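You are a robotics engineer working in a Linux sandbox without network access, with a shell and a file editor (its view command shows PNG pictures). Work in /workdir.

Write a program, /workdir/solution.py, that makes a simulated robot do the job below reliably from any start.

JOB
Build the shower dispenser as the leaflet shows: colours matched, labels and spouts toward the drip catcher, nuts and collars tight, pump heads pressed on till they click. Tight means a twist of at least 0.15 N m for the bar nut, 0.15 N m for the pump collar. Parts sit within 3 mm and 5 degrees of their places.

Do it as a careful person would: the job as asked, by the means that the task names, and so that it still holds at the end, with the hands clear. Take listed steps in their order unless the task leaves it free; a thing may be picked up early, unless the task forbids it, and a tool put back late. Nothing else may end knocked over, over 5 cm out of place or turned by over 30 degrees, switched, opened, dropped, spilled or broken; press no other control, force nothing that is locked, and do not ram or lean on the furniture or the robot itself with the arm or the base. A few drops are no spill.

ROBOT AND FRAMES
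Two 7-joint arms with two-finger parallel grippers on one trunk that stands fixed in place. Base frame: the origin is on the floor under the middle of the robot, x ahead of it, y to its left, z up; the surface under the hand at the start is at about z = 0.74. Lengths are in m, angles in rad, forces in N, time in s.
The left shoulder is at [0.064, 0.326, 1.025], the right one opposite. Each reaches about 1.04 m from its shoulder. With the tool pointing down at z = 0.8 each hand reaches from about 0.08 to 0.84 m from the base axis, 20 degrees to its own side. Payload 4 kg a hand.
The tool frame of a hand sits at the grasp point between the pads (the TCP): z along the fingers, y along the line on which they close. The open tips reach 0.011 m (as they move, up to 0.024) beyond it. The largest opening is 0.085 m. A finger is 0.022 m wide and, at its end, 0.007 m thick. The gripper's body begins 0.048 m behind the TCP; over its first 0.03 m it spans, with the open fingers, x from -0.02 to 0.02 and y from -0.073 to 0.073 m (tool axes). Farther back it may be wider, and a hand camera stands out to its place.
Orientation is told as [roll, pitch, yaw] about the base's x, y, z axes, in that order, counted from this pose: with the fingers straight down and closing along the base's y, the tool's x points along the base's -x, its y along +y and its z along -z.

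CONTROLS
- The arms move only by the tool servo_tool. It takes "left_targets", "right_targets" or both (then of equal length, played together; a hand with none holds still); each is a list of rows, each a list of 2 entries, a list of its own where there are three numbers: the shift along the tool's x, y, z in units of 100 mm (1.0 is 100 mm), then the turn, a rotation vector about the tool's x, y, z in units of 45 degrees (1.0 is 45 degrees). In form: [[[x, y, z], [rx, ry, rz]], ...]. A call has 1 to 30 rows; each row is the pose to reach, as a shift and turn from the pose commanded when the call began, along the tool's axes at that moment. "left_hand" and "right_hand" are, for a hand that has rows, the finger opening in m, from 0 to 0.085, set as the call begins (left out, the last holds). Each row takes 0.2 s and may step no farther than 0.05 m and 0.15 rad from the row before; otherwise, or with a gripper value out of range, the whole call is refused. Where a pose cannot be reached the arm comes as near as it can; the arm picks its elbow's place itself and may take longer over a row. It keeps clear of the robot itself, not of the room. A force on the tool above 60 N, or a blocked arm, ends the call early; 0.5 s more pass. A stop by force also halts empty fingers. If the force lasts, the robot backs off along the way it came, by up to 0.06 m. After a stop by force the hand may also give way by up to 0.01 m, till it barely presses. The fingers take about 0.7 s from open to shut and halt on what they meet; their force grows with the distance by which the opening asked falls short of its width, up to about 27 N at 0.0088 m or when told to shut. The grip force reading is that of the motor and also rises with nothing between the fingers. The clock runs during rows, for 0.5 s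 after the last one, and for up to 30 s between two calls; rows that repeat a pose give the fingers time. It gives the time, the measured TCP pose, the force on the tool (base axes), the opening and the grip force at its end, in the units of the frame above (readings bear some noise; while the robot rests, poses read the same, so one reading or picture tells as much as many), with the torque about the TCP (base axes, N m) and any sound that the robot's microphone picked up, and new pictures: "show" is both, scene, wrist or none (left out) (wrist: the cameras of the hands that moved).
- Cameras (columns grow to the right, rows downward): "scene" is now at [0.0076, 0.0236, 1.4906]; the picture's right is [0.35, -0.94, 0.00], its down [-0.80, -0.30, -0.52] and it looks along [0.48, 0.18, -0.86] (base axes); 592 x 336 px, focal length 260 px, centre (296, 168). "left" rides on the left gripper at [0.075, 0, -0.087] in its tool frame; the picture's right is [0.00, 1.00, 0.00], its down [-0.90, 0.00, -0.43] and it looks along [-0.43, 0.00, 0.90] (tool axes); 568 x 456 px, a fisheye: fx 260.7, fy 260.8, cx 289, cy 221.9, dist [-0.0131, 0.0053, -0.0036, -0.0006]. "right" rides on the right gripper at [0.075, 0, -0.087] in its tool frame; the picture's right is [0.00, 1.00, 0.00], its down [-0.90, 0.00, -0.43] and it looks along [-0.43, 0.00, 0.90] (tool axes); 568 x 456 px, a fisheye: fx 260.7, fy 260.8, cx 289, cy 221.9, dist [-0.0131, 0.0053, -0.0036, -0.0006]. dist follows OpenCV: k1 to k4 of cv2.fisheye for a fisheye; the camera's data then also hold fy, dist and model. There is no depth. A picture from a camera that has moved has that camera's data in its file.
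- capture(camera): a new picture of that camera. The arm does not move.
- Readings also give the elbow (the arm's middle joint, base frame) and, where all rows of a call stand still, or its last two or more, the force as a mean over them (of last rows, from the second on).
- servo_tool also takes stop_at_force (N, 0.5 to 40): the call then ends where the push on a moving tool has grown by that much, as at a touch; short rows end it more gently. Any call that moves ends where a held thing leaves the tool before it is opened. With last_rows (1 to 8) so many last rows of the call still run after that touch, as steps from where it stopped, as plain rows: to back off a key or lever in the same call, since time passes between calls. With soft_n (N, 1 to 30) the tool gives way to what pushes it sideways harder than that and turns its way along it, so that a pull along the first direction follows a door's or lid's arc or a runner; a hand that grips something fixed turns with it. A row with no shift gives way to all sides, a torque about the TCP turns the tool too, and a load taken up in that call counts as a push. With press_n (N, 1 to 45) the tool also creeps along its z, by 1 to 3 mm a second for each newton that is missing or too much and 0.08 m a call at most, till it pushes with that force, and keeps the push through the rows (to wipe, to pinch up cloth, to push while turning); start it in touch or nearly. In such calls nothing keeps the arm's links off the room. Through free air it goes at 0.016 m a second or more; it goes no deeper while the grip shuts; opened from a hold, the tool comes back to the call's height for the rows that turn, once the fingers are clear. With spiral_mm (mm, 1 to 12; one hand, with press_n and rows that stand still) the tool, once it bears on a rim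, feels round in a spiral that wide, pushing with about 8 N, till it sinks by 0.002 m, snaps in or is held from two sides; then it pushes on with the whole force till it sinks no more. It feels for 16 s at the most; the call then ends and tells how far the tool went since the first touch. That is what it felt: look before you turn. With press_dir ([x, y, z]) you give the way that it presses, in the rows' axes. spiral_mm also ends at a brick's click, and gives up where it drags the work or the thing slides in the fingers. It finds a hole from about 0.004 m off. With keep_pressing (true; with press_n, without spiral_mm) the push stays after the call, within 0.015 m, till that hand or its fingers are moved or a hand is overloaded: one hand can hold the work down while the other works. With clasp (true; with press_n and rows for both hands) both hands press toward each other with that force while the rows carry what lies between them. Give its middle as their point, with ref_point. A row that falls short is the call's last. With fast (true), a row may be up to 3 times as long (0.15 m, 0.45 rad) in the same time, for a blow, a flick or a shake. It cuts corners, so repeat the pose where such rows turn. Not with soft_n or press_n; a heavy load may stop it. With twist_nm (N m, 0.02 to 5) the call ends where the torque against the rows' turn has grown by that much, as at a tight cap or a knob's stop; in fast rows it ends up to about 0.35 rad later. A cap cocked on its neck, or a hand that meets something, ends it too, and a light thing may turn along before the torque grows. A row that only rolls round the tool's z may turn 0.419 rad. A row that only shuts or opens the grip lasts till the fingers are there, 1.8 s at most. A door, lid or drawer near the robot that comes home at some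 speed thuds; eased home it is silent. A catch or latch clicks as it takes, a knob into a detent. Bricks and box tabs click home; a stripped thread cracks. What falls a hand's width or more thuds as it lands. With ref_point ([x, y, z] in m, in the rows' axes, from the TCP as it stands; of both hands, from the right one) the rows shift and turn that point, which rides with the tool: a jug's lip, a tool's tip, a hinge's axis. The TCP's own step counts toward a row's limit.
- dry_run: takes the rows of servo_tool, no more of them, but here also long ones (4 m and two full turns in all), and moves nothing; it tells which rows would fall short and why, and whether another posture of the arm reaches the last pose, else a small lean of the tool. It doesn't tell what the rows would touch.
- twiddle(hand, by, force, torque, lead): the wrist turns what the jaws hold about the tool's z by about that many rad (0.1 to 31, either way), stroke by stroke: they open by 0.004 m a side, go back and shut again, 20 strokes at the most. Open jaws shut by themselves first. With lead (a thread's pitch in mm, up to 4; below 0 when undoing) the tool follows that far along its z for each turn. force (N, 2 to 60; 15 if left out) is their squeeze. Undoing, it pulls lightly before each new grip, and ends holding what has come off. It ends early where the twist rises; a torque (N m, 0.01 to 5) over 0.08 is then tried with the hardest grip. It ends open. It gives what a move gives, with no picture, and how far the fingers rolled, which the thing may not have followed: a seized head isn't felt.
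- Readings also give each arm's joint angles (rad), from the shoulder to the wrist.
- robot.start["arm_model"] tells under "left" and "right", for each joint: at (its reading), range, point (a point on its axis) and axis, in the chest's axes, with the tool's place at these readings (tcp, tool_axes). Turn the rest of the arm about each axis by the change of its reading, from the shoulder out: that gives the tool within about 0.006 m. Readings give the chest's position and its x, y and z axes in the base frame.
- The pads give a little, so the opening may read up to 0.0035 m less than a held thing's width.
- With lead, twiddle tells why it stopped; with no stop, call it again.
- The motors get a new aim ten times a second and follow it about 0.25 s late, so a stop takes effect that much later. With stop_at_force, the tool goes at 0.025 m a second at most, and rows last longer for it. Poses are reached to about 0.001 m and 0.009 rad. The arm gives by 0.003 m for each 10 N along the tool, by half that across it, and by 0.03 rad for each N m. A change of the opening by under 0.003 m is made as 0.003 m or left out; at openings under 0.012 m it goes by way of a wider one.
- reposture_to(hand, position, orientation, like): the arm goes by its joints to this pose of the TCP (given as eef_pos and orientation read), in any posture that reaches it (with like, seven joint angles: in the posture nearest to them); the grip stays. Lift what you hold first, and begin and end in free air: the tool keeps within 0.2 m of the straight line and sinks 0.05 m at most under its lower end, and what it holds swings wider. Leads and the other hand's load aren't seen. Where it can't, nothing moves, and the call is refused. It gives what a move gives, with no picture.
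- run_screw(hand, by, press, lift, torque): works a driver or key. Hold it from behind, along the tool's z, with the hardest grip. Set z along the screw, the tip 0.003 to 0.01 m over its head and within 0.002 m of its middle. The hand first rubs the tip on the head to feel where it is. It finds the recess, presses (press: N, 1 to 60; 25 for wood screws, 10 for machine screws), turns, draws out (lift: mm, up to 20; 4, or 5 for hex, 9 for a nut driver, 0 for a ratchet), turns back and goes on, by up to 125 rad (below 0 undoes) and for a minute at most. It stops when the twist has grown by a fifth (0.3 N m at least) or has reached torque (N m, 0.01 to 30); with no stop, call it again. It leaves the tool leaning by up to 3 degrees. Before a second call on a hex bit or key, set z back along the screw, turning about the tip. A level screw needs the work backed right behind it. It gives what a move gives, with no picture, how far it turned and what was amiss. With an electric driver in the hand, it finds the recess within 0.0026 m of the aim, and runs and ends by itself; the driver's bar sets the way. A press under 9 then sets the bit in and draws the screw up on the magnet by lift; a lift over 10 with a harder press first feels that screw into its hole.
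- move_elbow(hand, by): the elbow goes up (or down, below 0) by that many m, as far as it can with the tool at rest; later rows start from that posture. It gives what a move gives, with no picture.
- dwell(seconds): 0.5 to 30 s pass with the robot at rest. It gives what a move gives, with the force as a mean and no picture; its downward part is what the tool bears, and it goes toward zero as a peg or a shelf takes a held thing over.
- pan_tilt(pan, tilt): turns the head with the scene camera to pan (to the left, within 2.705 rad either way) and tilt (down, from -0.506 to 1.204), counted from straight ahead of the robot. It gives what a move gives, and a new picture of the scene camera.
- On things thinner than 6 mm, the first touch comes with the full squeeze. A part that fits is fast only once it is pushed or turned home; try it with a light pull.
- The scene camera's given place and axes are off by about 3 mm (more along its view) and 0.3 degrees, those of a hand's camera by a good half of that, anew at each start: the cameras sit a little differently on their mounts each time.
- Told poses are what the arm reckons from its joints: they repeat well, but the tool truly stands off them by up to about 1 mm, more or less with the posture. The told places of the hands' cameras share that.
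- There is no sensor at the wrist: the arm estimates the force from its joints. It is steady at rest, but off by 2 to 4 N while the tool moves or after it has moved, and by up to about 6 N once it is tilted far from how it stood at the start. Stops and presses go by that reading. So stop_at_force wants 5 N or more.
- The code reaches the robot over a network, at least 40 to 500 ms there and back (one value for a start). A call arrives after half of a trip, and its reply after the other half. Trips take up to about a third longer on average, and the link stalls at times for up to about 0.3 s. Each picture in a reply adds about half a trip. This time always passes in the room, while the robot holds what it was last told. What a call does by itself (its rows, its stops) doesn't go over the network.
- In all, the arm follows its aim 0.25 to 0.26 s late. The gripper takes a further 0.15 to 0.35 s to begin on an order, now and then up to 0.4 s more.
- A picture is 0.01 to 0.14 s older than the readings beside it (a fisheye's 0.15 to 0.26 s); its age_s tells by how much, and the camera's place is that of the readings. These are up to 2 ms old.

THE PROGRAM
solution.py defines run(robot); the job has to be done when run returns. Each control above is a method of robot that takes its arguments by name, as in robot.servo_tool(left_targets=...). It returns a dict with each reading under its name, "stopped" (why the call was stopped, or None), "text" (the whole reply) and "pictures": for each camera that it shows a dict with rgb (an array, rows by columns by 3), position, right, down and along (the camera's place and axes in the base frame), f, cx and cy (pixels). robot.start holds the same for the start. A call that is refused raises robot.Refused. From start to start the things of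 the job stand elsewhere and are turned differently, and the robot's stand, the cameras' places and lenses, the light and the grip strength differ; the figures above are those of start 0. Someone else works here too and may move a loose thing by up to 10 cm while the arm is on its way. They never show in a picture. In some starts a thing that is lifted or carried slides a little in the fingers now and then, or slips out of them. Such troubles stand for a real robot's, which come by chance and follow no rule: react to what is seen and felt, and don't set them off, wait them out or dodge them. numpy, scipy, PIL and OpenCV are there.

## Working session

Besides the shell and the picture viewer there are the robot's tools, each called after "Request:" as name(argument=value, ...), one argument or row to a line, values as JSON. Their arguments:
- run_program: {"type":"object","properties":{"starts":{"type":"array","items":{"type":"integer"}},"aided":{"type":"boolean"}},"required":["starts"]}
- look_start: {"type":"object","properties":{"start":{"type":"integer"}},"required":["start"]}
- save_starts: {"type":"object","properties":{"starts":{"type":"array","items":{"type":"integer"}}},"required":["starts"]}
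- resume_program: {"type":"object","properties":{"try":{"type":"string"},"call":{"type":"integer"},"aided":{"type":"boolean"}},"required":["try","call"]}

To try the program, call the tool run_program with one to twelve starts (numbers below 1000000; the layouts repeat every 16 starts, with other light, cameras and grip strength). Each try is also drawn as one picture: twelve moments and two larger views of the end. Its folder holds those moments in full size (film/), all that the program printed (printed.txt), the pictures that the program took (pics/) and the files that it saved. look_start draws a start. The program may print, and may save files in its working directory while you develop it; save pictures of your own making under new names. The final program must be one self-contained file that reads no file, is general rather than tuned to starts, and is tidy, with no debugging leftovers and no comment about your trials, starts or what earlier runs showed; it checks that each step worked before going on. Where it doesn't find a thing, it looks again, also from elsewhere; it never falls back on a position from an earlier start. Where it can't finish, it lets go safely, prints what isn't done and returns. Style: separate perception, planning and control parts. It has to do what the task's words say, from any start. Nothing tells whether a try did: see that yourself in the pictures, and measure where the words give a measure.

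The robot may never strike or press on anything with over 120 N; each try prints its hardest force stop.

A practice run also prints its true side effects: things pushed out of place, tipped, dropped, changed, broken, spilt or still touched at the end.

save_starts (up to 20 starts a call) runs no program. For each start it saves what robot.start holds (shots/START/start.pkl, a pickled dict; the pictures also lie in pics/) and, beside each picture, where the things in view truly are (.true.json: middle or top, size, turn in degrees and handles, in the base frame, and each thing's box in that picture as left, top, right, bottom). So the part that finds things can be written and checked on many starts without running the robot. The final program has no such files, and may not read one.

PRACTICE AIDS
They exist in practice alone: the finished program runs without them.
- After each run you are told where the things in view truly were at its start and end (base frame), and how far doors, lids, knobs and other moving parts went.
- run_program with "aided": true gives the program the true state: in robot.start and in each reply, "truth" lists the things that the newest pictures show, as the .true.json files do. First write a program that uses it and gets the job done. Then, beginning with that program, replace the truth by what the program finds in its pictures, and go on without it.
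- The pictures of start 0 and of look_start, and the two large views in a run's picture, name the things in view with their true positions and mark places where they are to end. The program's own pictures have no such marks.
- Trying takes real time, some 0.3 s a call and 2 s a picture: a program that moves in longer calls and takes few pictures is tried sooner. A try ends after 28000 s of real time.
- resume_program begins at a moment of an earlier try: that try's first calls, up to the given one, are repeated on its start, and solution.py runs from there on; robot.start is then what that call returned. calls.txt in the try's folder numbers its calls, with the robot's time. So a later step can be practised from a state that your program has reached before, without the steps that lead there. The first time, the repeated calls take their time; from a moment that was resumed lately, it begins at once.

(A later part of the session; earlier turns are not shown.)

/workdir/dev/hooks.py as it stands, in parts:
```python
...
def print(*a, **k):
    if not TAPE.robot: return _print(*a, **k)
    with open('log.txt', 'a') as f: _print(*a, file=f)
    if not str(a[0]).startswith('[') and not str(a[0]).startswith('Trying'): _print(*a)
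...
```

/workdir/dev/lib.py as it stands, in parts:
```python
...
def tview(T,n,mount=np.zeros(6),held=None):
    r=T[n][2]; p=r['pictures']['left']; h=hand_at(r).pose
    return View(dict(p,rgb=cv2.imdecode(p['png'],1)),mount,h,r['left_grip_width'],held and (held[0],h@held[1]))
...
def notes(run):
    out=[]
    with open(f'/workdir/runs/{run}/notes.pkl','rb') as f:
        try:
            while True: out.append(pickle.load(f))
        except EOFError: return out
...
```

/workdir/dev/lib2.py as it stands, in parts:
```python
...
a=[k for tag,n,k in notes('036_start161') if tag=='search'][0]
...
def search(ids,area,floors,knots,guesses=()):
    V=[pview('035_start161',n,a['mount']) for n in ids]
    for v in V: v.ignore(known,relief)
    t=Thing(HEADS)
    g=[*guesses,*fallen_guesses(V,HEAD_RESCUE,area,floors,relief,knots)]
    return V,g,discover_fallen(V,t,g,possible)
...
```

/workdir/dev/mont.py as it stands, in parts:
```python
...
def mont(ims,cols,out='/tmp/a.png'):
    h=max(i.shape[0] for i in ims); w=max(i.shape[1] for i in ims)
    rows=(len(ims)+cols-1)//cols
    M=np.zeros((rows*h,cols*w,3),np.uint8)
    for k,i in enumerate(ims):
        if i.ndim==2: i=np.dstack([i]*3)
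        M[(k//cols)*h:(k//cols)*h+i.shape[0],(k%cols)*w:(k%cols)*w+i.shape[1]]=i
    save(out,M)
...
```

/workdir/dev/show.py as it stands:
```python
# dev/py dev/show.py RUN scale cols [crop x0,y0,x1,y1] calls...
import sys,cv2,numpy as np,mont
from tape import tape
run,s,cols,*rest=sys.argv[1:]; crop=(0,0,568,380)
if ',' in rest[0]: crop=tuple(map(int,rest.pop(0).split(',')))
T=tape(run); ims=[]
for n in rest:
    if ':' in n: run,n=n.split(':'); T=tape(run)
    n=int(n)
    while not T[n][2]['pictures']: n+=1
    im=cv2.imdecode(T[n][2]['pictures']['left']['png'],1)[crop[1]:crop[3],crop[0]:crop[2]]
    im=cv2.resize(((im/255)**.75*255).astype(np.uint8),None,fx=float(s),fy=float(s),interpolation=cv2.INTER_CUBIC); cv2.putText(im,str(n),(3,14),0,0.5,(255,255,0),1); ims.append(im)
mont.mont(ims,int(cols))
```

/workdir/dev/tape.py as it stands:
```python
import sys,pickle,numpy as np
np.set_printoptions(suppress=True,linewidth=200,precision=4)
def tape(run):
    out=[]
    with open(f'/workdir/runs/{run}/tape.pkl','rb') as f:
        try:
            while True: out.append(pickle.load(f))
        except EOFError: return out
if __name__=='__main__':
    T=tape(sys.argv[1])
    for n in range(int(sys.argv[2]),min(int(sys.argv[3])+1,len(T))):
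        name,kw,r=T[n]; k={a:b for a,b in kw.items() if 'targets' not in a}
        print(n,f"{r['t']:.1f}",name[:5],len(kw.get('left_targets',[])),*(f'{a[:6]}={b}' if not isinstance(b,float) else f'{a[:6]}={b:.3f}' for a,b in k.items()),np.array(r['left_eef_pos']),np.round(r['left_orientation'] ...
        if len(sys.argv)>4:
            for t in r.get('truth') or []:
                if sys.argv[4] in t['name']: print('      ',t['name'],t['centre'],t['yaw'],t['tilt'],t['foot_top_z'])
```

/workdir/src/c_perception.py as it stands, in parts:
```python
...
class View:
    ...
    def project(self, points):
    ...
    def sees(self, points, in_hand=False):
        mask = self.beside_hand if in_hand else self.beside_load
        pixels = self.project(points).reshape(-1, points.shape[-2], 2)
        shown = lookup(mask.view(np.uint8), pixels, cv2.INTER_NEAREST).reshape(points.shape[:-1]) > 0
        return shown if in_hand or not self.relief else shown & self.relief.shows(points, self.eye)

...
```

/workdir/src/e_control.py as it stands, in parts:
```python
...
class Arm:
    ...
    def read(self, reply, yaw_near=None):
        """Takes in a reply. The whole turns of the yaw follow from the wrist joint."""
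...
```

Request:
run_program(
  starts=[183,184,185,186,187,188],
  aided=true,
)

```text
start 183: the program ran to its end; ended at 1157 s after 307 calls; force stops 0; side effects: none; picture: runs/038_start183/film.png
truly, at the start (base frame, m): dispenser stand middle [0.436, 0.308, 0.804], turned -92.0 degrees; drip catcher middle [0.425, 0.651, 0.753], turned -89.0 degrees; locking bar middle [0.35, 0.649, 0.76], turned -89.0 degrees; shampoo flask middle [0.516, 0.568, 0.808], turned -89.0 degrees; marker ring middle [0.327, 0.03, 0.748], turned -90.0 degrees; pump core middle [0.545, 0.07, 0.812], turned -90.0 degrees; conditioner flask middle [0.513, 0.738, 0.808], turned -89.0 degrees; marker ring middle [0.327, -0.035, 0.748], turned -90.0 degrees; pump core middle [0.545, 0.0, 0.812], turned -90.0 degrees; shower gel flask middle [0.515, 0.653, 0.808], turned -89.0 degrees; marker ring middle [0.327, 0.095, 0.748], turned -90.0 degrees; pump core middle [0.545, -0.07, 0.812], turned -90.0 degrees; bar nut middle [0.327, -0.098, 0.75], turned -90.0 degrees; bar nut middle [0.392, -0.098, 0.75], turned -90.0 degrees; pump collar middle [0.392, 0.095, 0.753], turned -90.0 degrees; pump head middle [0.46, 0.062, 0.755], turned -90.0 degrees
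truly, at the end (base frame, m): dispenser stand middle [0.436, 0.308, 0.804], turned -92.0 degrees; drip catcher middle [0.4, 0.31, 0.761], turned 88.0 degrees; locking bar middle [0.463, 0.307, 0.853], turned 88.0 degrees; shampoo flask middle [0.466, 0.38, 0.816], turned -92.0 degrees; marker ring middle [0.466, 0.379, 0.861], turned 13.0 degrees; pump core middle [0.401, 0.342, 0.765], turned -179.0 degrees; conditioner flask middle [0.463, 0.307, 0.816], turned -92.0 degrees; marker ring middle [0.464, 0.307, 0.861], turned -77.0 degrees; pump core middle [0.545, 0.0, 0.812], turned -90.0 degrees; shower gel flask middle [0.46, 0.236, 0.816], turned -92.0 degrees; marker ring middle [0.461, 0.235, 0.861], turned -80.0 degrees; pump core middle [0.545, -0.069, 0.812], turned -90.0 degrees; bar nut middle [0.467, 0.429, 0.863], turned 55.0 degrees; bar nut middle [0.458, 0.185, 0.863], turned -81.0 degrees; pump collar middle [0.392, 0.095, 0.753], turned -90.0 degrees; pump head middle [0.46, 0.062, 0.755], turned -90.0 degrees
Stopped: the pump core isn't to be seen. Not done: pump core, pump core, pump core, collar, collar, collar, pump head, pump head, pump head.

start 184: the program ran to its end; ended at 2145 s after 565 calls; force stops 0; side effects: none; picture: runs/038_start184/film.png
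truly, at the start (base frame, m): dispenser stand middle [0.394, 0.202, 0.804], turned -169.0 degrees; drip catcher middle [0.367, 0.47, 0.753], turned -89.0 degrees; locking bar middle [0.292, 0.469, 0.76], turned -89.0 degrees; shampoo flask middle [0.459, 0.386, 0.808], turned -89.0 degrees; marker ring middle [0.281, -0.112, 0.748], turned -91.0 degrees; pump core middle [0.5, -0.076, 0.812], turned -91.0 degrees; conditioner flask middle [0.456, 0.556, 0.808], turned -89.0 degrees; marker ring middle [0.28, -0.177, 0.748], turned -91.0 degrees; pump core middle [0.498, -0.146, 0.812], turned -91.0 degrees; shower gel flask middle [0.457, 0.471, 0.808], turned -89.0 degrees; marker ring middle [0.282, -0.047, 0.748], turned -91.0 degrees; pump core middle [0.497, -0.216, 0.812], turned -91.0 degrees; bar nut middle [0.279, -0.24, 0.75], turned -91.0 degrees; bar nut middle [0.344, -0.241, 0.75], turned -91.0 degrees; pump collar middle [0.347, -0.048, 0.753], turned -91.0 degrees; pump head middle [0.414, -0.082, 0.755], turned -91.0 degrees
truly, at the end (base frame, m): dispenser stand middle [0.393, 0.202, 0.804], turned -169.0 degrees; drip catcher middle [0.387, 0.238, 0.761], turned -170.0 degrees; locking bar middle [0.4, 0.176, 0.853], turned -169.0 degrees; shampoo flask middle [0.469, 0.189, 0.816], turned -168.0 degrees; marker ring middle [0.469, 0.19, 0.861], turned -50.0 degrees; pump core middle [0.469, 0.189, 0.844], turned 113.0 degrees; conditioner flask middle [0.399, 0.176, 0.816], turned -169.0 degrees; marker ring middle [0.399, 0.176, 0.861], turned -49.0 degrees; pump core middle [0.399, 0.176, 0.844], turned -64.0 degrees; shower gel flask middle [0.328, 0.163, 0.816], turned -169.0 degrees; marker ring middle [0.328, 0.163, 0.861], turned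 -65.0 degrees; pump core middle [0.329, 0.163, 0.844], turned 98.0 degrees; bar nut middle [0.518, 0.198, 0.863], turned -23.0 degrees; bar nut middle [0.279, 0.153, 0.863], turned -26.0 degrees; pump collar middle [0.469, 0.189, 0.876], turned -38.0 degrees; pump head middle [0.466, 0.208, 0.91], turned -169.0 degrees

start 185: the program ran to its end; ended at 1836 s after 492 calls; force stops 0; side effects: none; picture: runs/038_start185/film.png
truly, at the start (base frame, m): dispenser stand middle [0.448, 0.266, 0.804], turned -128.0 degrees; drip catcher middle [0.415, 0.57, 0.753], turned -90.0 degrees; locking bar middle [0.34, 0.57, 0.76], turned -90.0 degrees; shampoo flask middle [0.505, 0.485, 0.808], turned -90.0 degrees; marker ring middle [0.327, -0.02, 0.748], turned -90.0 degrees; pump core middle [0.545, 0.02, 0.812], turned -90.0 degrees; conditioner flask middle [0.505, 0.655, 0.808], turned -90.0 degrees; marker ring middle [0.327, -0.085, 0.748], turned -90.0 degrees; pump core middle [0.545, -0.05, 0.812], turned -90.0 degrees; shower gel flask middle [0.505, 0.57, 0.808], turned -90.0 degrees; marker ring middle [0.327, 0.045, 0.748], turned -90.0 degrees; pump core middle [0.545, -0.12, 0.812], turned -90.0 degrees; bar nut middle [0.327, -0.148, 0.75], turned -90.0 degrees; bar nut middle [0.392, -0.148, 0.75], turned -90.0 degrees; pump collar middle [0.392, 0.045, 0.753], turned -90.0 degrees; pump head middle [0.46, 0.012, 0.755], turned -90.0 degrees
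truly, at the end (base frame, m): dispenser stand middle [0.448, 0.266, 0.804], turned -128.0 degrees; drip catcher middle [0.42, 0.288, 0.761], turned -128.0 degrees; locking bar middle [0.47, 0.249, 0.853], turned -128.0 degrees; shampoo flask middle [0.514, 0.305, 0.816], turned -127.0 degrees; marker ring middle [0.513, 0.305, 0.861], turned -8.0 degrees; pump core middle [0.514, 0.305, 0.844], turned 170.0 degrees; conditioner flask middle [0.469, 0.249, 0.816], turned -128.0 degrees; marker ring middle [0.469, 0.249, 0.861], turned -68.0 degrees; pump core middle [0.469, 0.248, 0.844], turned -52.0 degrees; shower gel flask middle [0.424, 0.192, 0.816], turned -127.0 degrees; marker ring middle [0.424, 0.193, 0.861], turned -24.0 degrees; pump core middle [0.424, 0.192, 0.844], turned -67.0 degrees; bar nut middle [0.394, 0.153, 0.863], turned 7.0 degrees; bar nut middle [0.545, 0.345, 0.863], turned -24.0 degrees; pump collar middle [0.514, 0.305, 0.876], turned -73.0 degrees; pump head middle [0.409, 0.204, 0.909], turned -128.0 degrees

start 186: the program ran to its end; ended at 2787 s after 782 calls; force stops 0; side effects: none; picture: runs/038_start186/film.png
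truly, at the start (base frame, m): dispenser stand middle [0.451, 0.217, 0.804], turned -20.0 degrees; drip catcher middle [0.415, 0.52, 0.753], turned -90.0 degrees; locking bar middle [0.34, 0.52, 0.76], turned -90.0 degrees; shampoo flask middle [0.505, 0.435, 0.808], turned -90.0 degrees; marker ring middle [0.327, -0.07, 0.748], turned -90.0 degrees; pump core middle [0.545, -0.03, 0.812], turned -90.0 degrees; conditioner flask middle [0.505, 0.605, 0.808], turned -90.0 degrees; marker ring middle [0.327, -0.135, 0.748], turned -90.0 degrees; pump core middle [0.545, -0.1, 0.812], turned -90.0 degrees; shower gel flask middle [0.505, 0.52, 0.808], turned -90.0 degrees; marker ring middle [0.327, -0.005, 0.748], turned -90.0 degrees; pump core middle [0.545, -0.17, 0.812], turned -90.0 degrees; bar nut middle [0.327, -0.198, 0.75], turned -90.0 degrees; bar nut middle [0.392, -0.198, 0.75], turned -90.0 degrees; pump collar middle [0.392, -0.005, 0.753], turned -90.0 degrees; pump head middle [0.46, -0.038, 0.755], turned -90.0 degrees
truly, at the end (base frame, m): dispenser stand middle [0.451, 0.218, 0.804], turned -20.0 degrees; drip catcher middle [0.438, 0.184, 0.761], turned 160.0 degrees; locking bar middle [0.46, 0.242, 0.853], turned 160.0 degrees; shampoo flask middle [0.392, 0.267, 0.816], turned -20.0 degrees; marker ring middle [0.392, 0.267, 0.861], turned -78.0 degrees; pump core middle [0.393, 0.268, 0.844], turned 43.0 degrees; conditioner flask middle [0.46, 0.243, 0.816], turned -19.0 degrees; marker ring middle [0.46, 0.243, 0.861], turned -66.0 degrees; pump core middle [0.46, 0.244, 0.844], turned -47.0 degrees; shower gel flask middle [0.527, 0.219, 0.816], turned -18.0 degrees; marker ring middle [0.527, 0.219, 0.861], turned -66.0 degrees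; pump core middle [0.528, 0.219, 0.844], turned -53.0 degrees; bar nut middle [0.345, 0.285, 0.863], turned -60.0 degrees; bar nut middle [0.574, 0.202, 0.863], turned -39.0 degrees; pump collar middle [0.392, 0.267, 0.876], turned -64.0 degrees; pump head middle [0.386, 0.249, 0.909], turned -20.0 degrees
Stopped: there was no room to grasp the pump head. Not done: pump head.

start 187: the program ran to its end; ended at 1713 s after 436 calls; force stops 0; side effects: none; picture: runs/038_start187/film.png
truly, at the start (base frame, m): dispenser stand middle [0.547, 0.277, 0.804], turned 12.0 degrees; drip catcher middle [0.517, 0.584, 0.753], turned -83.0 degrees; locking bar middle [0.442, 0.557, 0.76], turned -87.0 degrees; shampoo flask middle [0.611, 0.48, 0.808], turned -87.0 degrees; marker ring middle [0.427, -0.02, 0.748], turned -90.0 degrees; pump core middle [0.645, 0.02, 0.812], turned -90.0 degrees; conditioner flask middle [0.603, 0.65, 0.808], turned -87.0 degrees; marker ring middle [0.427, -0.085, 0.748], turned -90.0 degrees; pump core middle [0.645, -0.05, 0.812], turned -90.0 degrees; shower gel flask middle [0.607, 0.565, 0.808], turned -87.0 degrees; marker ring middle [0.427, 0.045, 0.748], turned -90.0 degrees; pump core middle [0.645, -0.12, 0.812], turned -90.0 degrees; bar nut middle [0.427, -0.148, 0.75], turned -90.0 degrees; bar nut middle [0.492, -0.148, 0.75], turned -90.0 degrees; pump collar middle [0.492, 0.045, 0.753], turned -90.0 degrees; pump head middle [0.56, 0.012, 0.755], turned -90.0 degrees
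truly, at the end (base frame, m): dispenser stand middle [0.547, 0.277, 0.804], turned 12.0 degrees; drip catcher middle [0.554, 0.241, 0.761], turned -168.0 degrees; locking bar middle [0.542, 0.303, 0.853], turned -168.0 degrees; shampoo flask middle [0.471, 0.287, 0.816], turned 13.0 degrees; marker ring middle [0.471, 0.286, 0.861], turned -46.0 degrees; pump core middle [0.471, 0.288, 0.844], turned -62.0 degrees; conditioner flask middle [0.542, 0.303, 0.816], turned 13.0 degrees; marker ring middle [0.541, 0.303, 0.861], turned -48.0 degrees; pump core middle [0.542, 0.303, 0.844], turned -62.0 degrees; shower gel flask middle [0.612, 0.318, 0.816], turned 13.0 degrees; marker ring middle [0.612, 0.318, 0.861], turned -32.0 degrees; pump core middle [0.612, 0.319, 0.844], turned -38.0 degrees; bar nut middle [0.422, 0.277, 0.863], turned -22.0 degrees; bar nut middle [0.66, 0.329, 0.863], turned 0.0 degrees; pump collar middle [0.471, 0.287, 0.876], turned -84.0 degrees; pump head middle [0.476, 0.269, 0.909], turned 12.0 degrees

start 188: the program ran to its end; ended at 1767 s after 426 calls; force stops 0; side effects: none; picture: runs/038_start188/film.png
truly, at the start (base frame, m): dispenser stand middle [0.5, 0.219, 0.804], turned 83.0 degrees; drip catcher middle [0.419, 0.548, 0.753], turned -90.0 degrees; locking bar middle [0.344, 0.547, 0.76], turned -90.0 degrees; shampoo flask middle [0.509, 0.463, 0.808], turned -90.0 degrees; marker ring middle [0.335, -0.054, 0.748], turned -93.0 degrees; pump core middle [0.555, -0.025, 0.812], turned -93.0 degrees; conditioner flask middle [0.509, 0.633, 0.808], turned -90.0 degrees; marker ring middle [0.332, -0.119, 0.748], turned -93.0 degrees; pump core middle [0.551, -0.095, 0.812], turned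 -93.0 degrees; shower gel flask middle [0.509, 0.548, 0.808], turned -90.0 degrees; marker ring middle [0.338, 0.011, 0.748], turned -93.0 degrees; pump core middle [0.548, -0.164, 0.812], turned -93.0 degrees; bar nut middle [0.329, -0.182, 0.75], turned -93.0 degrees; bar nut middle [0.394, -0.185, 0.75], turned -93.0 degrees; pump collar middle [0.403, 0.008, 0.753], turned -93.0 degrees; pump head middle [0.469, -0.029, 0.755], turned -93.0 degrees
truly, at the end (base frame, m): dispenser stand middle [0.5, 0.219, 0.804], turned 83.0 degrees; drip catcher middle [0.535, 0.215, 0.761], turned 83.0 degrees; locking bar middle [0.473, 0.223, 0.853], turned 83.0 degrees; shampoo flask middle [0.464, 0.15, 0.816], turned 83.0 degrees; marker ring middle [0.464, 0.15, 0.861], turned -115.0 degrees; pump core middle [0.464, 0.149, 0.844], turned 107.0 degrees; conditioner flask middle [0.473, 0.222, 0.816], turned 83.0 degrees; marker ring middle [0.473, 0.222, 0.861], turned -99.0 degrees; pump core middle [0.284, 0.256, 0.749], turned 140.0 degrees; shower gel flask middle [0.482, 0.293, 0.816], turned 83.0 degrees; marker ring middle [0.482, 0.293, 0.861], turned 6.0 degrees; pump core middle [0.549, -0.163, 0.812], turned -92.0 degrees; bar nut middle [0.458, 0.101, 0.863], turned -87.0 degrees; bar nut middle [0.488, 0.343, 0.863], turned 17.0 degrees; pump collar middle [0.403, 0.009, 0.753], turned -92.0 degrees; pump head middle [0.469, -0.027, 0.755], turned -92.0 degrees
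Stopped: the arm fell short. Not done: pump core, pump core, collar, collar, collar, pump head, pump head, pump head.
```

```bash
cd /workdir; for s in 183 186 188; do echo == $s; grep -n "DROP" runs/038_start$s/log.txt | cut -c1-120; done; echo; n=$(grep -n "DROP" runs/038_start188/log.txt | tail -1 | cut -d: -f1); tail -n +$n runs/038_start188/log.txt | sed 's/  */ /g' | cut -c1-200 | head -40; echo;  n=$(grep -n "DROP" runs/038_start183/log.txt | tail -1 | cut -d: -f1); tail -n +$n runs/038_start183/log.txt | sed 's/  */ /g' | cut -c1-200 | head; echo; n=$(grep -n "STEP pump head" runs/038_start186/log.txt | head -1 | cut -d: -f1); tail -n +$n runs/038_start186/log.txt | sed 's/  */ /g' | cut -c1-200 | head -60
```

```text
== 183
91:[221 918s] DROP pump core share 0.31 at [0.4986 0.1609 1.0212]
== 186
90:[230 1008s] DROP pump core share -0.10 at [ 0.5442 -0.0299  1.0184]
122:[284 1141s] DROP pump core share -0.49 at [ 0.5431 -0.1693  1.0241]
== 188
90:[220 908s] DROP pump core share -0.14 at [ 0.5544 -0.0234  1.0185]
103:[246 962s] DROP pump core share 0.40 at [0.4961 0.0446 1.0505]

[246 962s] DROP pump core share 0.40 at [0.4961 0.0446 1.0505]
Trying again: the pump core slipped out of the fingers.
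[249 968s] STEP pump core 0.0 cpu 91
[258 986s] fallen? 9 pump core ['[0.284 0.257 0.751] tilt 85 score 0.69 seen 1.43'] [([0.464, 0.149, 0.844], 0), ([0.284, 0.256, 0.749], 84), ([0.549, -0.163, 0.812], 0)]
[268 1034s] fallen? 4 pump core ['[0.285 0.258 0.75 ] tilt 83 score 0.66 seen 1.43'] [([0.464, 0.149, 0.844], 0), ([0.284, 0.256, 0.749], 84)]
[268 1034s] searched True fallen True tilt 90 cpu 143
Trying again: the arm fell short.
[269 1052s] STEP pump core 0.0 cpu 147
[281 1085s] fallen? 4 pump core ['[0.284 0.257 0.751] tilt 85 score 0.67 seen 1.43'] [([0.464, 0.149, 0.844], 0), ([0.284, 0.256, 0.749], 84)]
[281 1085s] searched True fallen True tilt 90 cpu 159
Trying again: the arm fell short.
[282 1110s] STEP pump core 0.0 cpu 171
[294 1142s] fallen? 4 pump core ['[0.285 0.258 0.749] tilt 83 score 0.66 seen 1.43'] [([0.464, 0.149, 0.844], 0), ([0.284, 0.256, 0.749], 84)]
[294 1142s] searched True fallen True tilt 90 cpu 182
Trying again: the arm fell short.
[295 1174s] STEP pump core 0.0 cpu 203
[307 1206s] fallen? 4 pump core ['[0.284 0.257 0.751] tilt 85 score 0.66 seen 1.43'] [([0.464, 0.149, 0.844], 0), ([0.284, 0.256, 0.749], 84)]
[307 1206s] searched True fallen True tilt 90 cpu 216
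Trying again: the arm fell short.
[308 1238s] STEP pump core 0.0 cpu 246
[320 1270s] fallen? 4 pump core ['[0.284 0.257 0.75 ] tilt 84 score 0.65 seen 1.43'] [([0.464, 0.149, 0.844], 0), ([0.284, 0.256, 0.749], 84)]
[320 1270s] searched True fallen True tilt 90 cpu 255
Trying again: the arm fell short.
[321 1297s] STEP pump core 0.0 cpu 272
[333 1329s] fallen? 4 pump core ['[0.284 0.258 0.749] tilt 83 score 0.67 seen 1.43'] [([0.464, 0.149, 0.844], 0), ([0.284, 0.256, 0.749], 84)]
[333 1329s] searched True fallen True tilt 90 cpu 281
Trying again: the arm fell short.
[334 1355s] STEP pump core 0.0 cpu 298
[346 1387s] fallen? 4 pump core ['[0.284 0.257 0.75 ] tilt 84 score 0.66 seen 1.43'] [([0.464, 0.149, 0.844], 0), ([0.284, 0.256, 0.749], 84)]
[346 1387s] searched True fallen True tilt 90 cpu 305
Trying again: the arm fell short.
[347 1410s] STEP pump core 0.0 cpu 320
[359 1442s] fallen? 4 pump core ['[0.285 0.258 0.749] tilt 83 score 0.66 seen 1.43'] [([0.464, 0.149, 0.844], 0), ([0.284, 0.256, 0.749], 84)]
[359 1442s] searched True fallen True tilt 90 cpu 327
Trying again: the arm fell short.
[360 1470s] STEP pump core 0.0 cpu 342
[372 1497s] fallen? 4 pump core ['[0.284 0.258 0.749] tilt 83 score 0.66 seen 1.43'] [([0.464, 0.149, 0.844], 0), ([0.284, 0.256, 0.749], 84)]
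[372 1497s] searched True fallen True tilt 90 cpu 354
Trying again: the arm fell short.
[373 1529s] STEP pump core 0.0 cpu 373

[221 918s] DROP pump core share 0.31 at [0.4986 0.1609 1.0212]
Trying again: the pump core slipped out of the fingers.
[224 922s] STEP pump core -0.072 cpu 85
[233 941s] fallen? 9 pump core [] [([0.401, 0.342, 0.765], 84), ([0.545, 0.0, 0.812], 0), ([0.545, -0.069, 0.812], 0)]
[263 1031s] fallen? 30 pump core ['[0.42 0.32 0.799] tilt 143 score 0.50 seen 1.02'] [([0.401, 0.342, 0.765], 84), ([0.545, 0.0, 0.812], 0), ([0.545, -0.069, 0.812], 0)]
[278 1081s] fallen? 4 pump core [] [([0.401, 0.342, 0.765], 84)]
[278 1081s] searched False fallen False tilt 143 cpu 245
Stopped: the pump core isn't to be seen. Not done: pump core, pump core, pump core, collar, collar, collar, pump head, pump head, pump head.
[307 1157s] END cpu 251

[393 1671s] STEP pump head -0.072 cpu 123
[400 1692s] at [ 0.4794 -0.039 0.744 ] yaw -91 tilt 3 free z 0.7459 score 0.51
[403 1698s] picked w 0.0248 yaw-mid 0.71 pitch 0.06 roll 0.00 dev [ 0. -0.4 -0.2]
[405 1702s] ~ servo_tool thud stopped in row 4 (left hand): the held thing left the tool; the commanded pose is now the measured one 0.6
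Trying again: the pump head slipped out of the fingers.
[405 1702s] STEP pump head -0.072 cpu 125
[414 1725s] fallen? 9 pump head ['[0.399 0.006 0.755] tilt 177 score 0.71 seen 2.01', '[0.366 0.02 0.758] tilt 175 score 0.48 seen 1.86'] [([0.401, 0.006, 0.756], 180)]
[429 1792s] fallen? 4 pump head ['[0.4 0.006 0.757] tilt 179 score 0.72 seen 1.98', '[0.364 0.019 0.756] tilt 175 score 0.46 seen 1.86'] [([0.401, 0.006, 0.756], 180)]
[429 1792s] searched True fallen True tilt 180 cpu 164
[433 1827s] grasp cost 25.4 blind False span 0.064 slack 0.020 tcp in thing [ -5.8 -20.1 4.6]
[435 1829s] ~ servo_tool None stopped in row 5 (left hand): the arm was blocked (forearm on something outside); the commanded pose is now the measured one 1.2
Trying again: the fingers were held up beside the pump head.
[435 1829s] STEP pump head -0.072 cpu 174
[451 1869s] fallen? 4 pump head ['[0.401 0.006 0.758] tilt 176 score 0.71 seen 1.98', '[0.368 0.021 0.756] tilt 176 score 0.45 seen 1.90'] [([0.401, 0.006, 0.756], 180)]
[451 1869s] searched True fallen True tilt 180 cpu 189
[454 1901s] grasp cost 25.9 blind False span 0.064 slack 0.020 tcp in thing [ 4.5 -20.1 2.7]
[457 1907s] picked w 0.0644 yaw-mid -0.79 pitch -0.70 roll -0.00 dev [ 0.1 -0.1 0.3]
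[465 1936s] put down at [0.5272 0.6054 0.7603] tilt 90 pitch 0.87 F [-0.9 0.4 1.9] cpu 196
Trying again: the pump head was set down for a better grip.
[465 1936s] STEP pump head -0.072 cpu 196
[481 1977s] fallen? 4 pump head ['[0.5 0.603 0.754] tilt 90 score 0.61 seen 2.03'] [([0.5, 0.604, 0.753], 90)]
[481 1977s] searched True fallen True tilt 90 cpu 204
[484 2003s] grasp cost 13.4 blind False span 0.064 slack 0.020 tcp in thing [ 10.3 -18.5 22.8]
[487 2009s] picked w 0.0644 yaw-mid -1.62 pitch 1.00 roll 0.00 dev [-0.2 -0.3 -0. ]
[494 2031s] put down at [0.4519 0.5817 0.745 ] tilt 0 pitch -0.57 F [ 1.7 -0.4 1.2] cpu 210
Trying again: the pump head was set down for a better grip.
[494 2031s] STEP pump head -0.072 cpu 210
[510 2072s] fallen? 4 pump head ['[0.463 0.557 0.752] tilt 17 score 0.69 seen 1.67', '[0.435 0.58 0.761] tilt 17 score 0.41 seen 1.64'] [([0.463, 0.557, 0.752], 17)]
[510 2072s] searched True fallen False tilt 17 cpu 222
[515 2099s] at [0.4523 0.578 0.746 ] yaw 26 tilt 17 free z 0.7475 score 0.71
[518 2105s] picked w 0.0252 yaw-mid 1.47 pitch 0.30 roll 0.00 dev [0.1 0.1 0.4]
[524 2118s] in hand 0.75 seen 0.59 foot [-1.2 -1.7 -1. ] [ 2.1 -1.1 -0. ]
[524 2118s] seat [0.3918 0.2671 0.903 ] guide [-0. 0.] score 0.43 stand yaw -20.1
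[527 2124s] inserted dev [0.4 0.2 0.8] F [ 1. -0.5 4.6] pitch 0.02
[529 2128s] ~ servo_tool snap None 10.6
[530 2129s] pressed 0.6 F [1. 0.1 2. ]
[531 2131s] STEP pump head 0.0 cpu 224
[538 2152s] at [ 0.4786 -0.1687 0.744 ] yaw -90 tilt 3 free z 0.7451 score 0.48
[541 2158s] picked w 0.0248 yaw-mid 0.87 pitch 0.05 roll 0.00 dev [ 0. -0.1 0.3]
[545 2167s] in hand 0.74 seen 0.60 foot [ 0.5 -0.7 -0.5] [0.4 0.7 0.8]
[545 2167s] seat [0.4593 0.2426 0.903 ] guide [-0.1 0.3] score 0.48 stand yaw -20.1
[548 2172s] inserted dev [0.2 0.2 0.5] F [-0.3 1.1 4.8] pitch -0.01
[551 2178s] ~ servo_tool snap None 11.5
[552 2179s] pressed 0.4 F [-0.9 0.2 0.4]
[553 2181s] STEP pump head 0.072 cpu 227
[560 2203s] not sighted pump head 0.09 0.61
Trying again: the pump head isn't where it was.
[560 2203s] STEP pump head 0.072 cpu 228
[562 2207s] not sighted pump head 0.14 0.60
[565 2214s] not sighted pump head 0.15 0.59
[565 2214s] found pump head None
[574 2236s] fallen? 9 pump head ['[ 0.552 -0.146 0.759] tilt 168 score 0.64 seen 0.79', '[ 0.571 -0.175 0.751] tilt 60 score 0.51 seen 1.05'] [([0.386, 0.249, 0.909], 0)]
[589 2288s] fallen? 4 pump head ['[ 0.551 -0.147 0.759] tilt 168 score 0.59 seen 0.94', '[ 0.568 -0.175 0.753] tilt 145 score 0.36 seen 1.56'] []
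[589 2288s] searched True fallen True tilt 168 cpu 263
Trying again: there was no room to grasp the pump head.
[589 2288s] STEP pump head 0.072 cpu 264
[605 2329s] fallen? 4 pump head ['[ 0.551 -0.148 0.76 ] tilt 168 score 0.63 seen 0.93', '[ 0.57 -0.176 0.76 ] tilt 175 score 0.43 seen 1.39'] []
[605 2329s] searched True fallen True tilt 168 cpu 272
Trying again: there was no room to grasp the pump head.
[605 2329s] STEP pump head 0.072 cpu 272
```

```bash
cd /workdir; python3 dev/tape.py 038_start186 553 562 | cut -c1-200; python3 dev/tape.py 038_start186 430 436 | cut -c1-220; python3 dev/tape.py 038_start188 266 271 | cut -c1-260; dev/py dev/show.py 038_start186 0.8 3 535 538 556 560 562 564
```

```text
553 2181.3 servo 5 left_h=0.033 [0.4602 0.2422 0.9319] [-0.01 -1.91] w 0.0333 F [-0.9  0.3  1. ]  
554 2182.9 servo 1 [0.4606 0.2426 0.9567] [-0.01 -1.91] w 0.0333 F [1.2 0.4 1. ]  
555 2187.0 servo 16 left_h=0.037 [ 0.3932 -0.0423  0.956 ] [-0.   2.3] w 0.0363 F [0.7 0.6 0.4]  
556 2190.2 servo 11 stop_a=6.000 [ 0.3928 -0.0418  0.913 ] [-0.    2.31] w 0.0363 F [ 0.6 -0.4  1.4]  
557 2191.6 servo 3 show=wrist [ 0.3928 -0.0418  0.9134] [-0.    2.31] w 0.0363 F [ 0.6 -0.4  1.4]  
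558 2194.6 servo 7 left_h=0.037 [ 0.4424 -0.0982  0.9129] [ 0.  -3.1] w 0.0363 F [-0.7 -0.2  0.4]  
559 2201.1 servo 28 stop_a=6.000 [ 0.443  -0.0983  0.8036] [ 0.  -3.1] w 0.0363 F [1.  0.  2.1]  
560 2202.6 servo 3 show=wrist [ 0.443  -0.0983  0.8037] [ 0.  -3.1] w 0.0363 F [1.  0.1 2. ]  
561 2204.6 servo 3 [ 0.4423 -0.0986  0.9134] [ 0.01 -3.1 ] w 0.0363 F [ 0.8  1.1 -1. ]  
562 2207.2 servo 9 show=wrist left_h=0.037 [ 0.393  -0.0429  0.9133] [0.  2.3] w 0.0363 F [ 0.4 -1.6 -0.2]  
430 1813.2 servo 3 [0.385  0.0979 0.9157] [-0.    2.52] w 0.0 F [ 0.8 -0.1  1.1]  
431 1817.9 servo 15 left_h=0.084 [0.3998 0.011  0.9162] [1.  1.6] w 0.0844 F [ 0.9 -1.6  1. ]  
432 1823.5 servo 20 stop_a=6.000 [0.4    0.0122 0.8375] [1.  1.6] w 0.0844 F [ 0.5 -1.7  1.7]  
433 1826.6 servo 11 stop_a=6.000 [0.4003 0.0118 0.7936] [1.  1.6] w 0.0844 F [-0.4 -2.   1.1]  
434 1827.7 servo 1 [0.4002 0.0119 0.7937] [1.  1.6] w 0.0844 F [-0.3 -2.   1.1]  
435 1829.4 servo 8 stop_a=6.000 [0.4055 0.0115 0.7915] [1.   1.54] w 0.0844 F [-0.3 -1.9  1.2]  row 5 : the arm was blocked (forearm on somethin
436 1831.2 servo 3 [0.4065 0.0114 0.9064] [1.   1.55] w 0.0844 F [ 0.3 -1.6 -0.6]  
266 1031.0 servo 3 show=wrist [0.2817 0.2576 0.8558] [-0.    2.83] w 0.0 F [ 0.2 -1.2 -1. ]  
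267 1032.3 servo 2 [0.2822 0.2577 0.9164] [0.   2.83] w 0.0 F [-0.5  0.3 -1. ]  
268 1034.0 servo 6 show=wrist [0.219  0.3271 0.915 ] [-0.15  3.12] w 0.0 F [ 0.8 -1.8 -0.6]  
269 1052.4 servo 15 left_h=0.032 [0.223  0.3028 0.9153] [ 0.09 -2.99] w 0.0328 F [ 0.2  0.3 -1.5]  
270 1054.0 servo 5 [0.2227 0.3035 1.1002] [ 0.1  -2.99] w 0.0328 F [ 0.6 -1.6 -1.7]  
271 1064.0 repos 0 hand=left positi=[0.45, 0.3, 1.12] orient=[0, 0, 0] like=[-0.2, 0.3, -0.4, 1.4, 0.15, 1.45, 2.8] [0.4497 0.2994 1.1203] [-0.  0.] w 0.0328 F [-0.6 -1.1 -1.9]  
```

View /tmp/a.png

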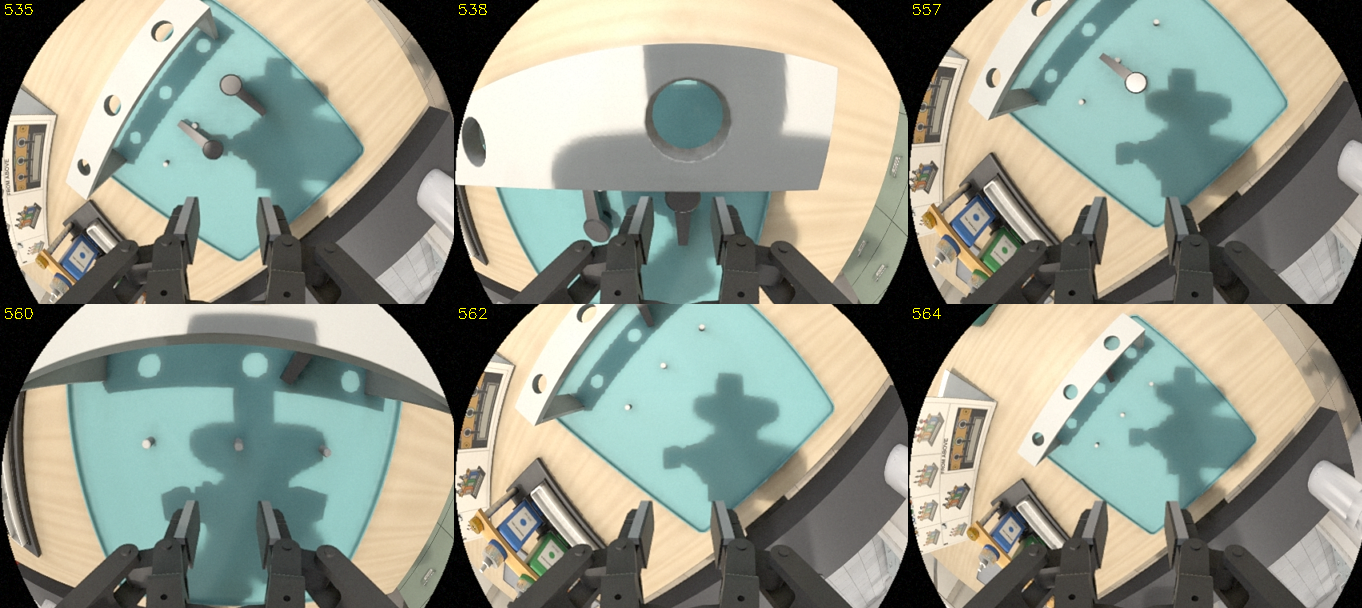

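```bash
cd /workdir; export OMP_NUM_THREADS=1; cat > /tmp/v11.py <<'E'
exec(open('/workdir/dev/lib2.py').read())
run='038_start186'; T=tape(run); a=[k for tag,n,k in notes(run) if tag=='search'][-1]
ims=[]; p=np.array((0.553,-0.15,0.755))
for n in range(560,590):
    if T[n][2]['pictures']:
        v=tview(T,n,a['mount']); c=v.project(p); half=50; s=2.6
        if not v.sees(p[None],True)[0]: continue
        M=np.array([[s,0,-(c[0]-half)*s],[0,s,-(c[1]-half)*s]],float)
        im=cv2.warpAffine((np.clip(v.rgb/255,0,1)**.6*255).astype(np.uint8),M,(int(2*half*s),)*2,flags=cv2.INTER_CUBIC)
        cv2.putText(im,str(n),(3,14),0,0.5,(255,255,0),1); ims.append(im)
_m.mont(ims[:15],5)
E
dev/py /tmp/v11.py; cat > /tmp/moves.py <<'E'
import sys,glob,re
for d in sorted(glob.glob('/workdir/runs/0[23]*')):
    try: L=open(d+'/log.txt').read().split('\n')
    except: continue
    step=''; clean=True
    for l in L:
        if 'STEP' in l:
            s=l.split('STEP')[1].split('cpu')[0]
            if s!=step: clean=True
            step=s
        if re.search('DROP|slipped|put down',l): clean=False
        if clean and re.search(r"not sighted|isn't where",l):
            print(d[-12:],step,l[:60]); clean=False
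E
python3 /tmp/moves.py | tail -70
```

```text
/028_start63  collar -0.072  [589 1857s]    not sighted collar 0.09 1.00
/028_start63  collar 0.072  [952 2947s]    not sighted stand 0.09 0.45
029_start102  pump head 0.072  [411 1803s]    not sighted pump head 0.30 0.68
029_start103  pump core 0.0  [236 1037s]    not sighted pump core 0.43 0.69
029_start104  pump core 0.0  [241 972s]    not sighted pump core 0.43 0.75
029_start106  nut 0.122  [147 579s]    not sighted nut 0.10 0.83
029_start106  pump head 0.0  [406 1560s]    not sighted pump head 0.38 0.70
029_start107  nut -0.122  [121 352s]    not sighted nut 0.20 0.82
029_start107  nut 0.122  [147 574s]    not sighted nut 0.03 1.00
029_start108  collar 0.072  [342 1487s]    not sighted collar 0.04 0.91
029_start110  pump core -0.072  [225 943s]    not sighted pump core 0.41 0.67
029_start110  pump core 0.072  [261 1032s]    not sighted pump core 0.37 0.68
030_start102  pump head 0.072  [330 1223s]    not sighted pump head 0.40 0.68
030_start108  pump head -0.072  [235 881s]    not sighted pump head 0.38 0.62
030_start108  pump head 0.0  [284 1018s]    not sighted pump head 0.36 0.62
030_start108  pump head 0.072  [428 1475s]    not sighted pump head 0.38 0.61
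030_start115  pump core -0.072  [244 925s]    not sighted pump core 0.42 0.70
031_start112  green ring 0.0  [244 1058s]    not sighted ring 0.10 0.84
031_start112  pump core 0.0  [304 1202s]    not sighted pump core 0.43 0.68
031_start113  pump core 0.072  [265 1063s]    not sighted pump core 0.42 0.68
031_start114  nut 0.122  [149 611s]    not sighted nut 0.08 0.83
031_start116  collar 0.072  [323 1304s]    not sighted collar 0.07 0.90
031_start117  collar 0.0  [304 1217s]    not sighted collar 0.07 0.90
031_start119  green ring 0.0  [186 864s]    not sighted ring 0.10 0.83
031_start122  collar -0.072  [277 1066s]    not sighted collar 0.11 0.90
031_start122  collar 0.0  [307 1226s]    not sighted collar 0.05 1.00
031_start123  collar 0.072  [342 1433s]    not sighted collar 0.11 0.91
031_start126  pump core -0.072  [220 900s]    not sighted pump core 0.44 0.67
031_start126  pump core 0.0  [238 951s]    not sighted pump core 0.37 0.68
031_start126  pump core 0.072  [254 998s]    not sighted pump core 0.31 0.68
031_start127  collar -0.072  [272 1013s]    not sighted collar 0.05 0.90
031_start127  collar 0.0  [300 1176s]    not sighted collar 0.06 1.00
032_start118  pump head 0.072  [459 1805s]    not sighted pump head 0.41 0.69
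032_start131  pump core 0.0  [314 1230s]    not sighted pump core 0.43 0.75
032_start133  pump core 0.072  [257 1082s]    not sighted pump core 0.45 0.91
032_start135  pump core 0.0  [240 1047s]    not sighted pump core 0.43 0.69
032_start137  nut 0.122  [202 717s]    not sighted nut 0.08 0.83
032_start138  pump core -0.072  [223 910s]    not sighted pump core 0.44 0.70
033_start136  pump core -0.072  [235 988s]    not sighted pump core 0.15 0.79
033_start141  nut 0.122  [144 600s]    not sighted nut 0.02 0.83
033_start142  pump core 0.072  [261 1066s]    not sighted pump core 0.44 0.68
033_start146  nut -0.122  [120 336s]    not sighted nut 0.16 0.83
033_start147  drip catcher 0  [29 118s]    not sighted drip catcher 0.14 1.00
033_start148  orange ring -0.072  [168 787s]    not sighted ring 0.21 0.84
033_start148  pump core 0.0  [241 954s]    not sighted pump core 0.37 0.68
033_start148  pump core 0.072  [257 993s]    not sighted pump core 0.40 0.74
033_start149  collar 0.0  [311 1237s]    not sighted collar 0.12 0.90
034_start136  pump core -0.072  [242 1068s]    not sighted pump core 0.14 0.77
034_start136  pump core 0.0  [258 1114s]    not sighted pump core 0.08 0.78
034_start136  pump core 0.072  [274 1158s]    not sighted pump core 0.14 0.79
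034_start150  green ring 0.0  [253 1036s]    not sighted ring 0.06 0.84
034_start152  pump core -0.072  [254 944s]    not sighted pump core 0.45 0.68
034_start153  green ring 0.0  [188 914s]    not sighted ring 0.10 0.84
034_start154  nut 0.122  [149 603s]    not sighted nut 0.14 0.83
034_start154  pump core 0.0  [248 1004s]    not sighted pump core 0.42 0.73
034_start156  nut -0.122  [122 419s]    not sighted nut 0.12 0.83
034_start160  pump core -0.072  [219 903s]    not sighted pump core 0.43 0.69
034_start160  pump core 0.0  [239 946s]    not sighted pump core 0.44 0.68
036_start161  pump core 0.0  [240 977s]    not sighted pump core 0.44 0.69
037_start174  nut -0.122  [130 403s]    not sighted nut 0.13 0.83
037_start174  nut 0.122  [155 635s]    not sighted nut 0.04 1.00
037_start175  pump core -0.072  [295 1172s]    not sighted pump core 0.31 0.87
037_start175  pump core 0.072  [593 2131s]    not sighted pump core 0.30 0.91
037_start177  pump core 0.0  [361 1316s]    not sighted pump core 0.17 0.78
037_start177  pump core 0.072  [379 1357s]    not sighted pump core 0.14 0.76
037_start182  pump head 0.072  [777 2788s]    not sighted pump head 0.38 0.62
038_start184  pump core -0.072  [237 962s]    not sighted pump core 0.44 0.68
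038_start184  pump core 0.072  [336 1274s]    not sighted pump core 0.44 0.90
038_start186  pump core 0.0  [258 1080s]    not sighted pump core 0.43 0.74
038_start186  pump head 0.072  [560 2203s]    not sighted pump head 0.09 0.61
```

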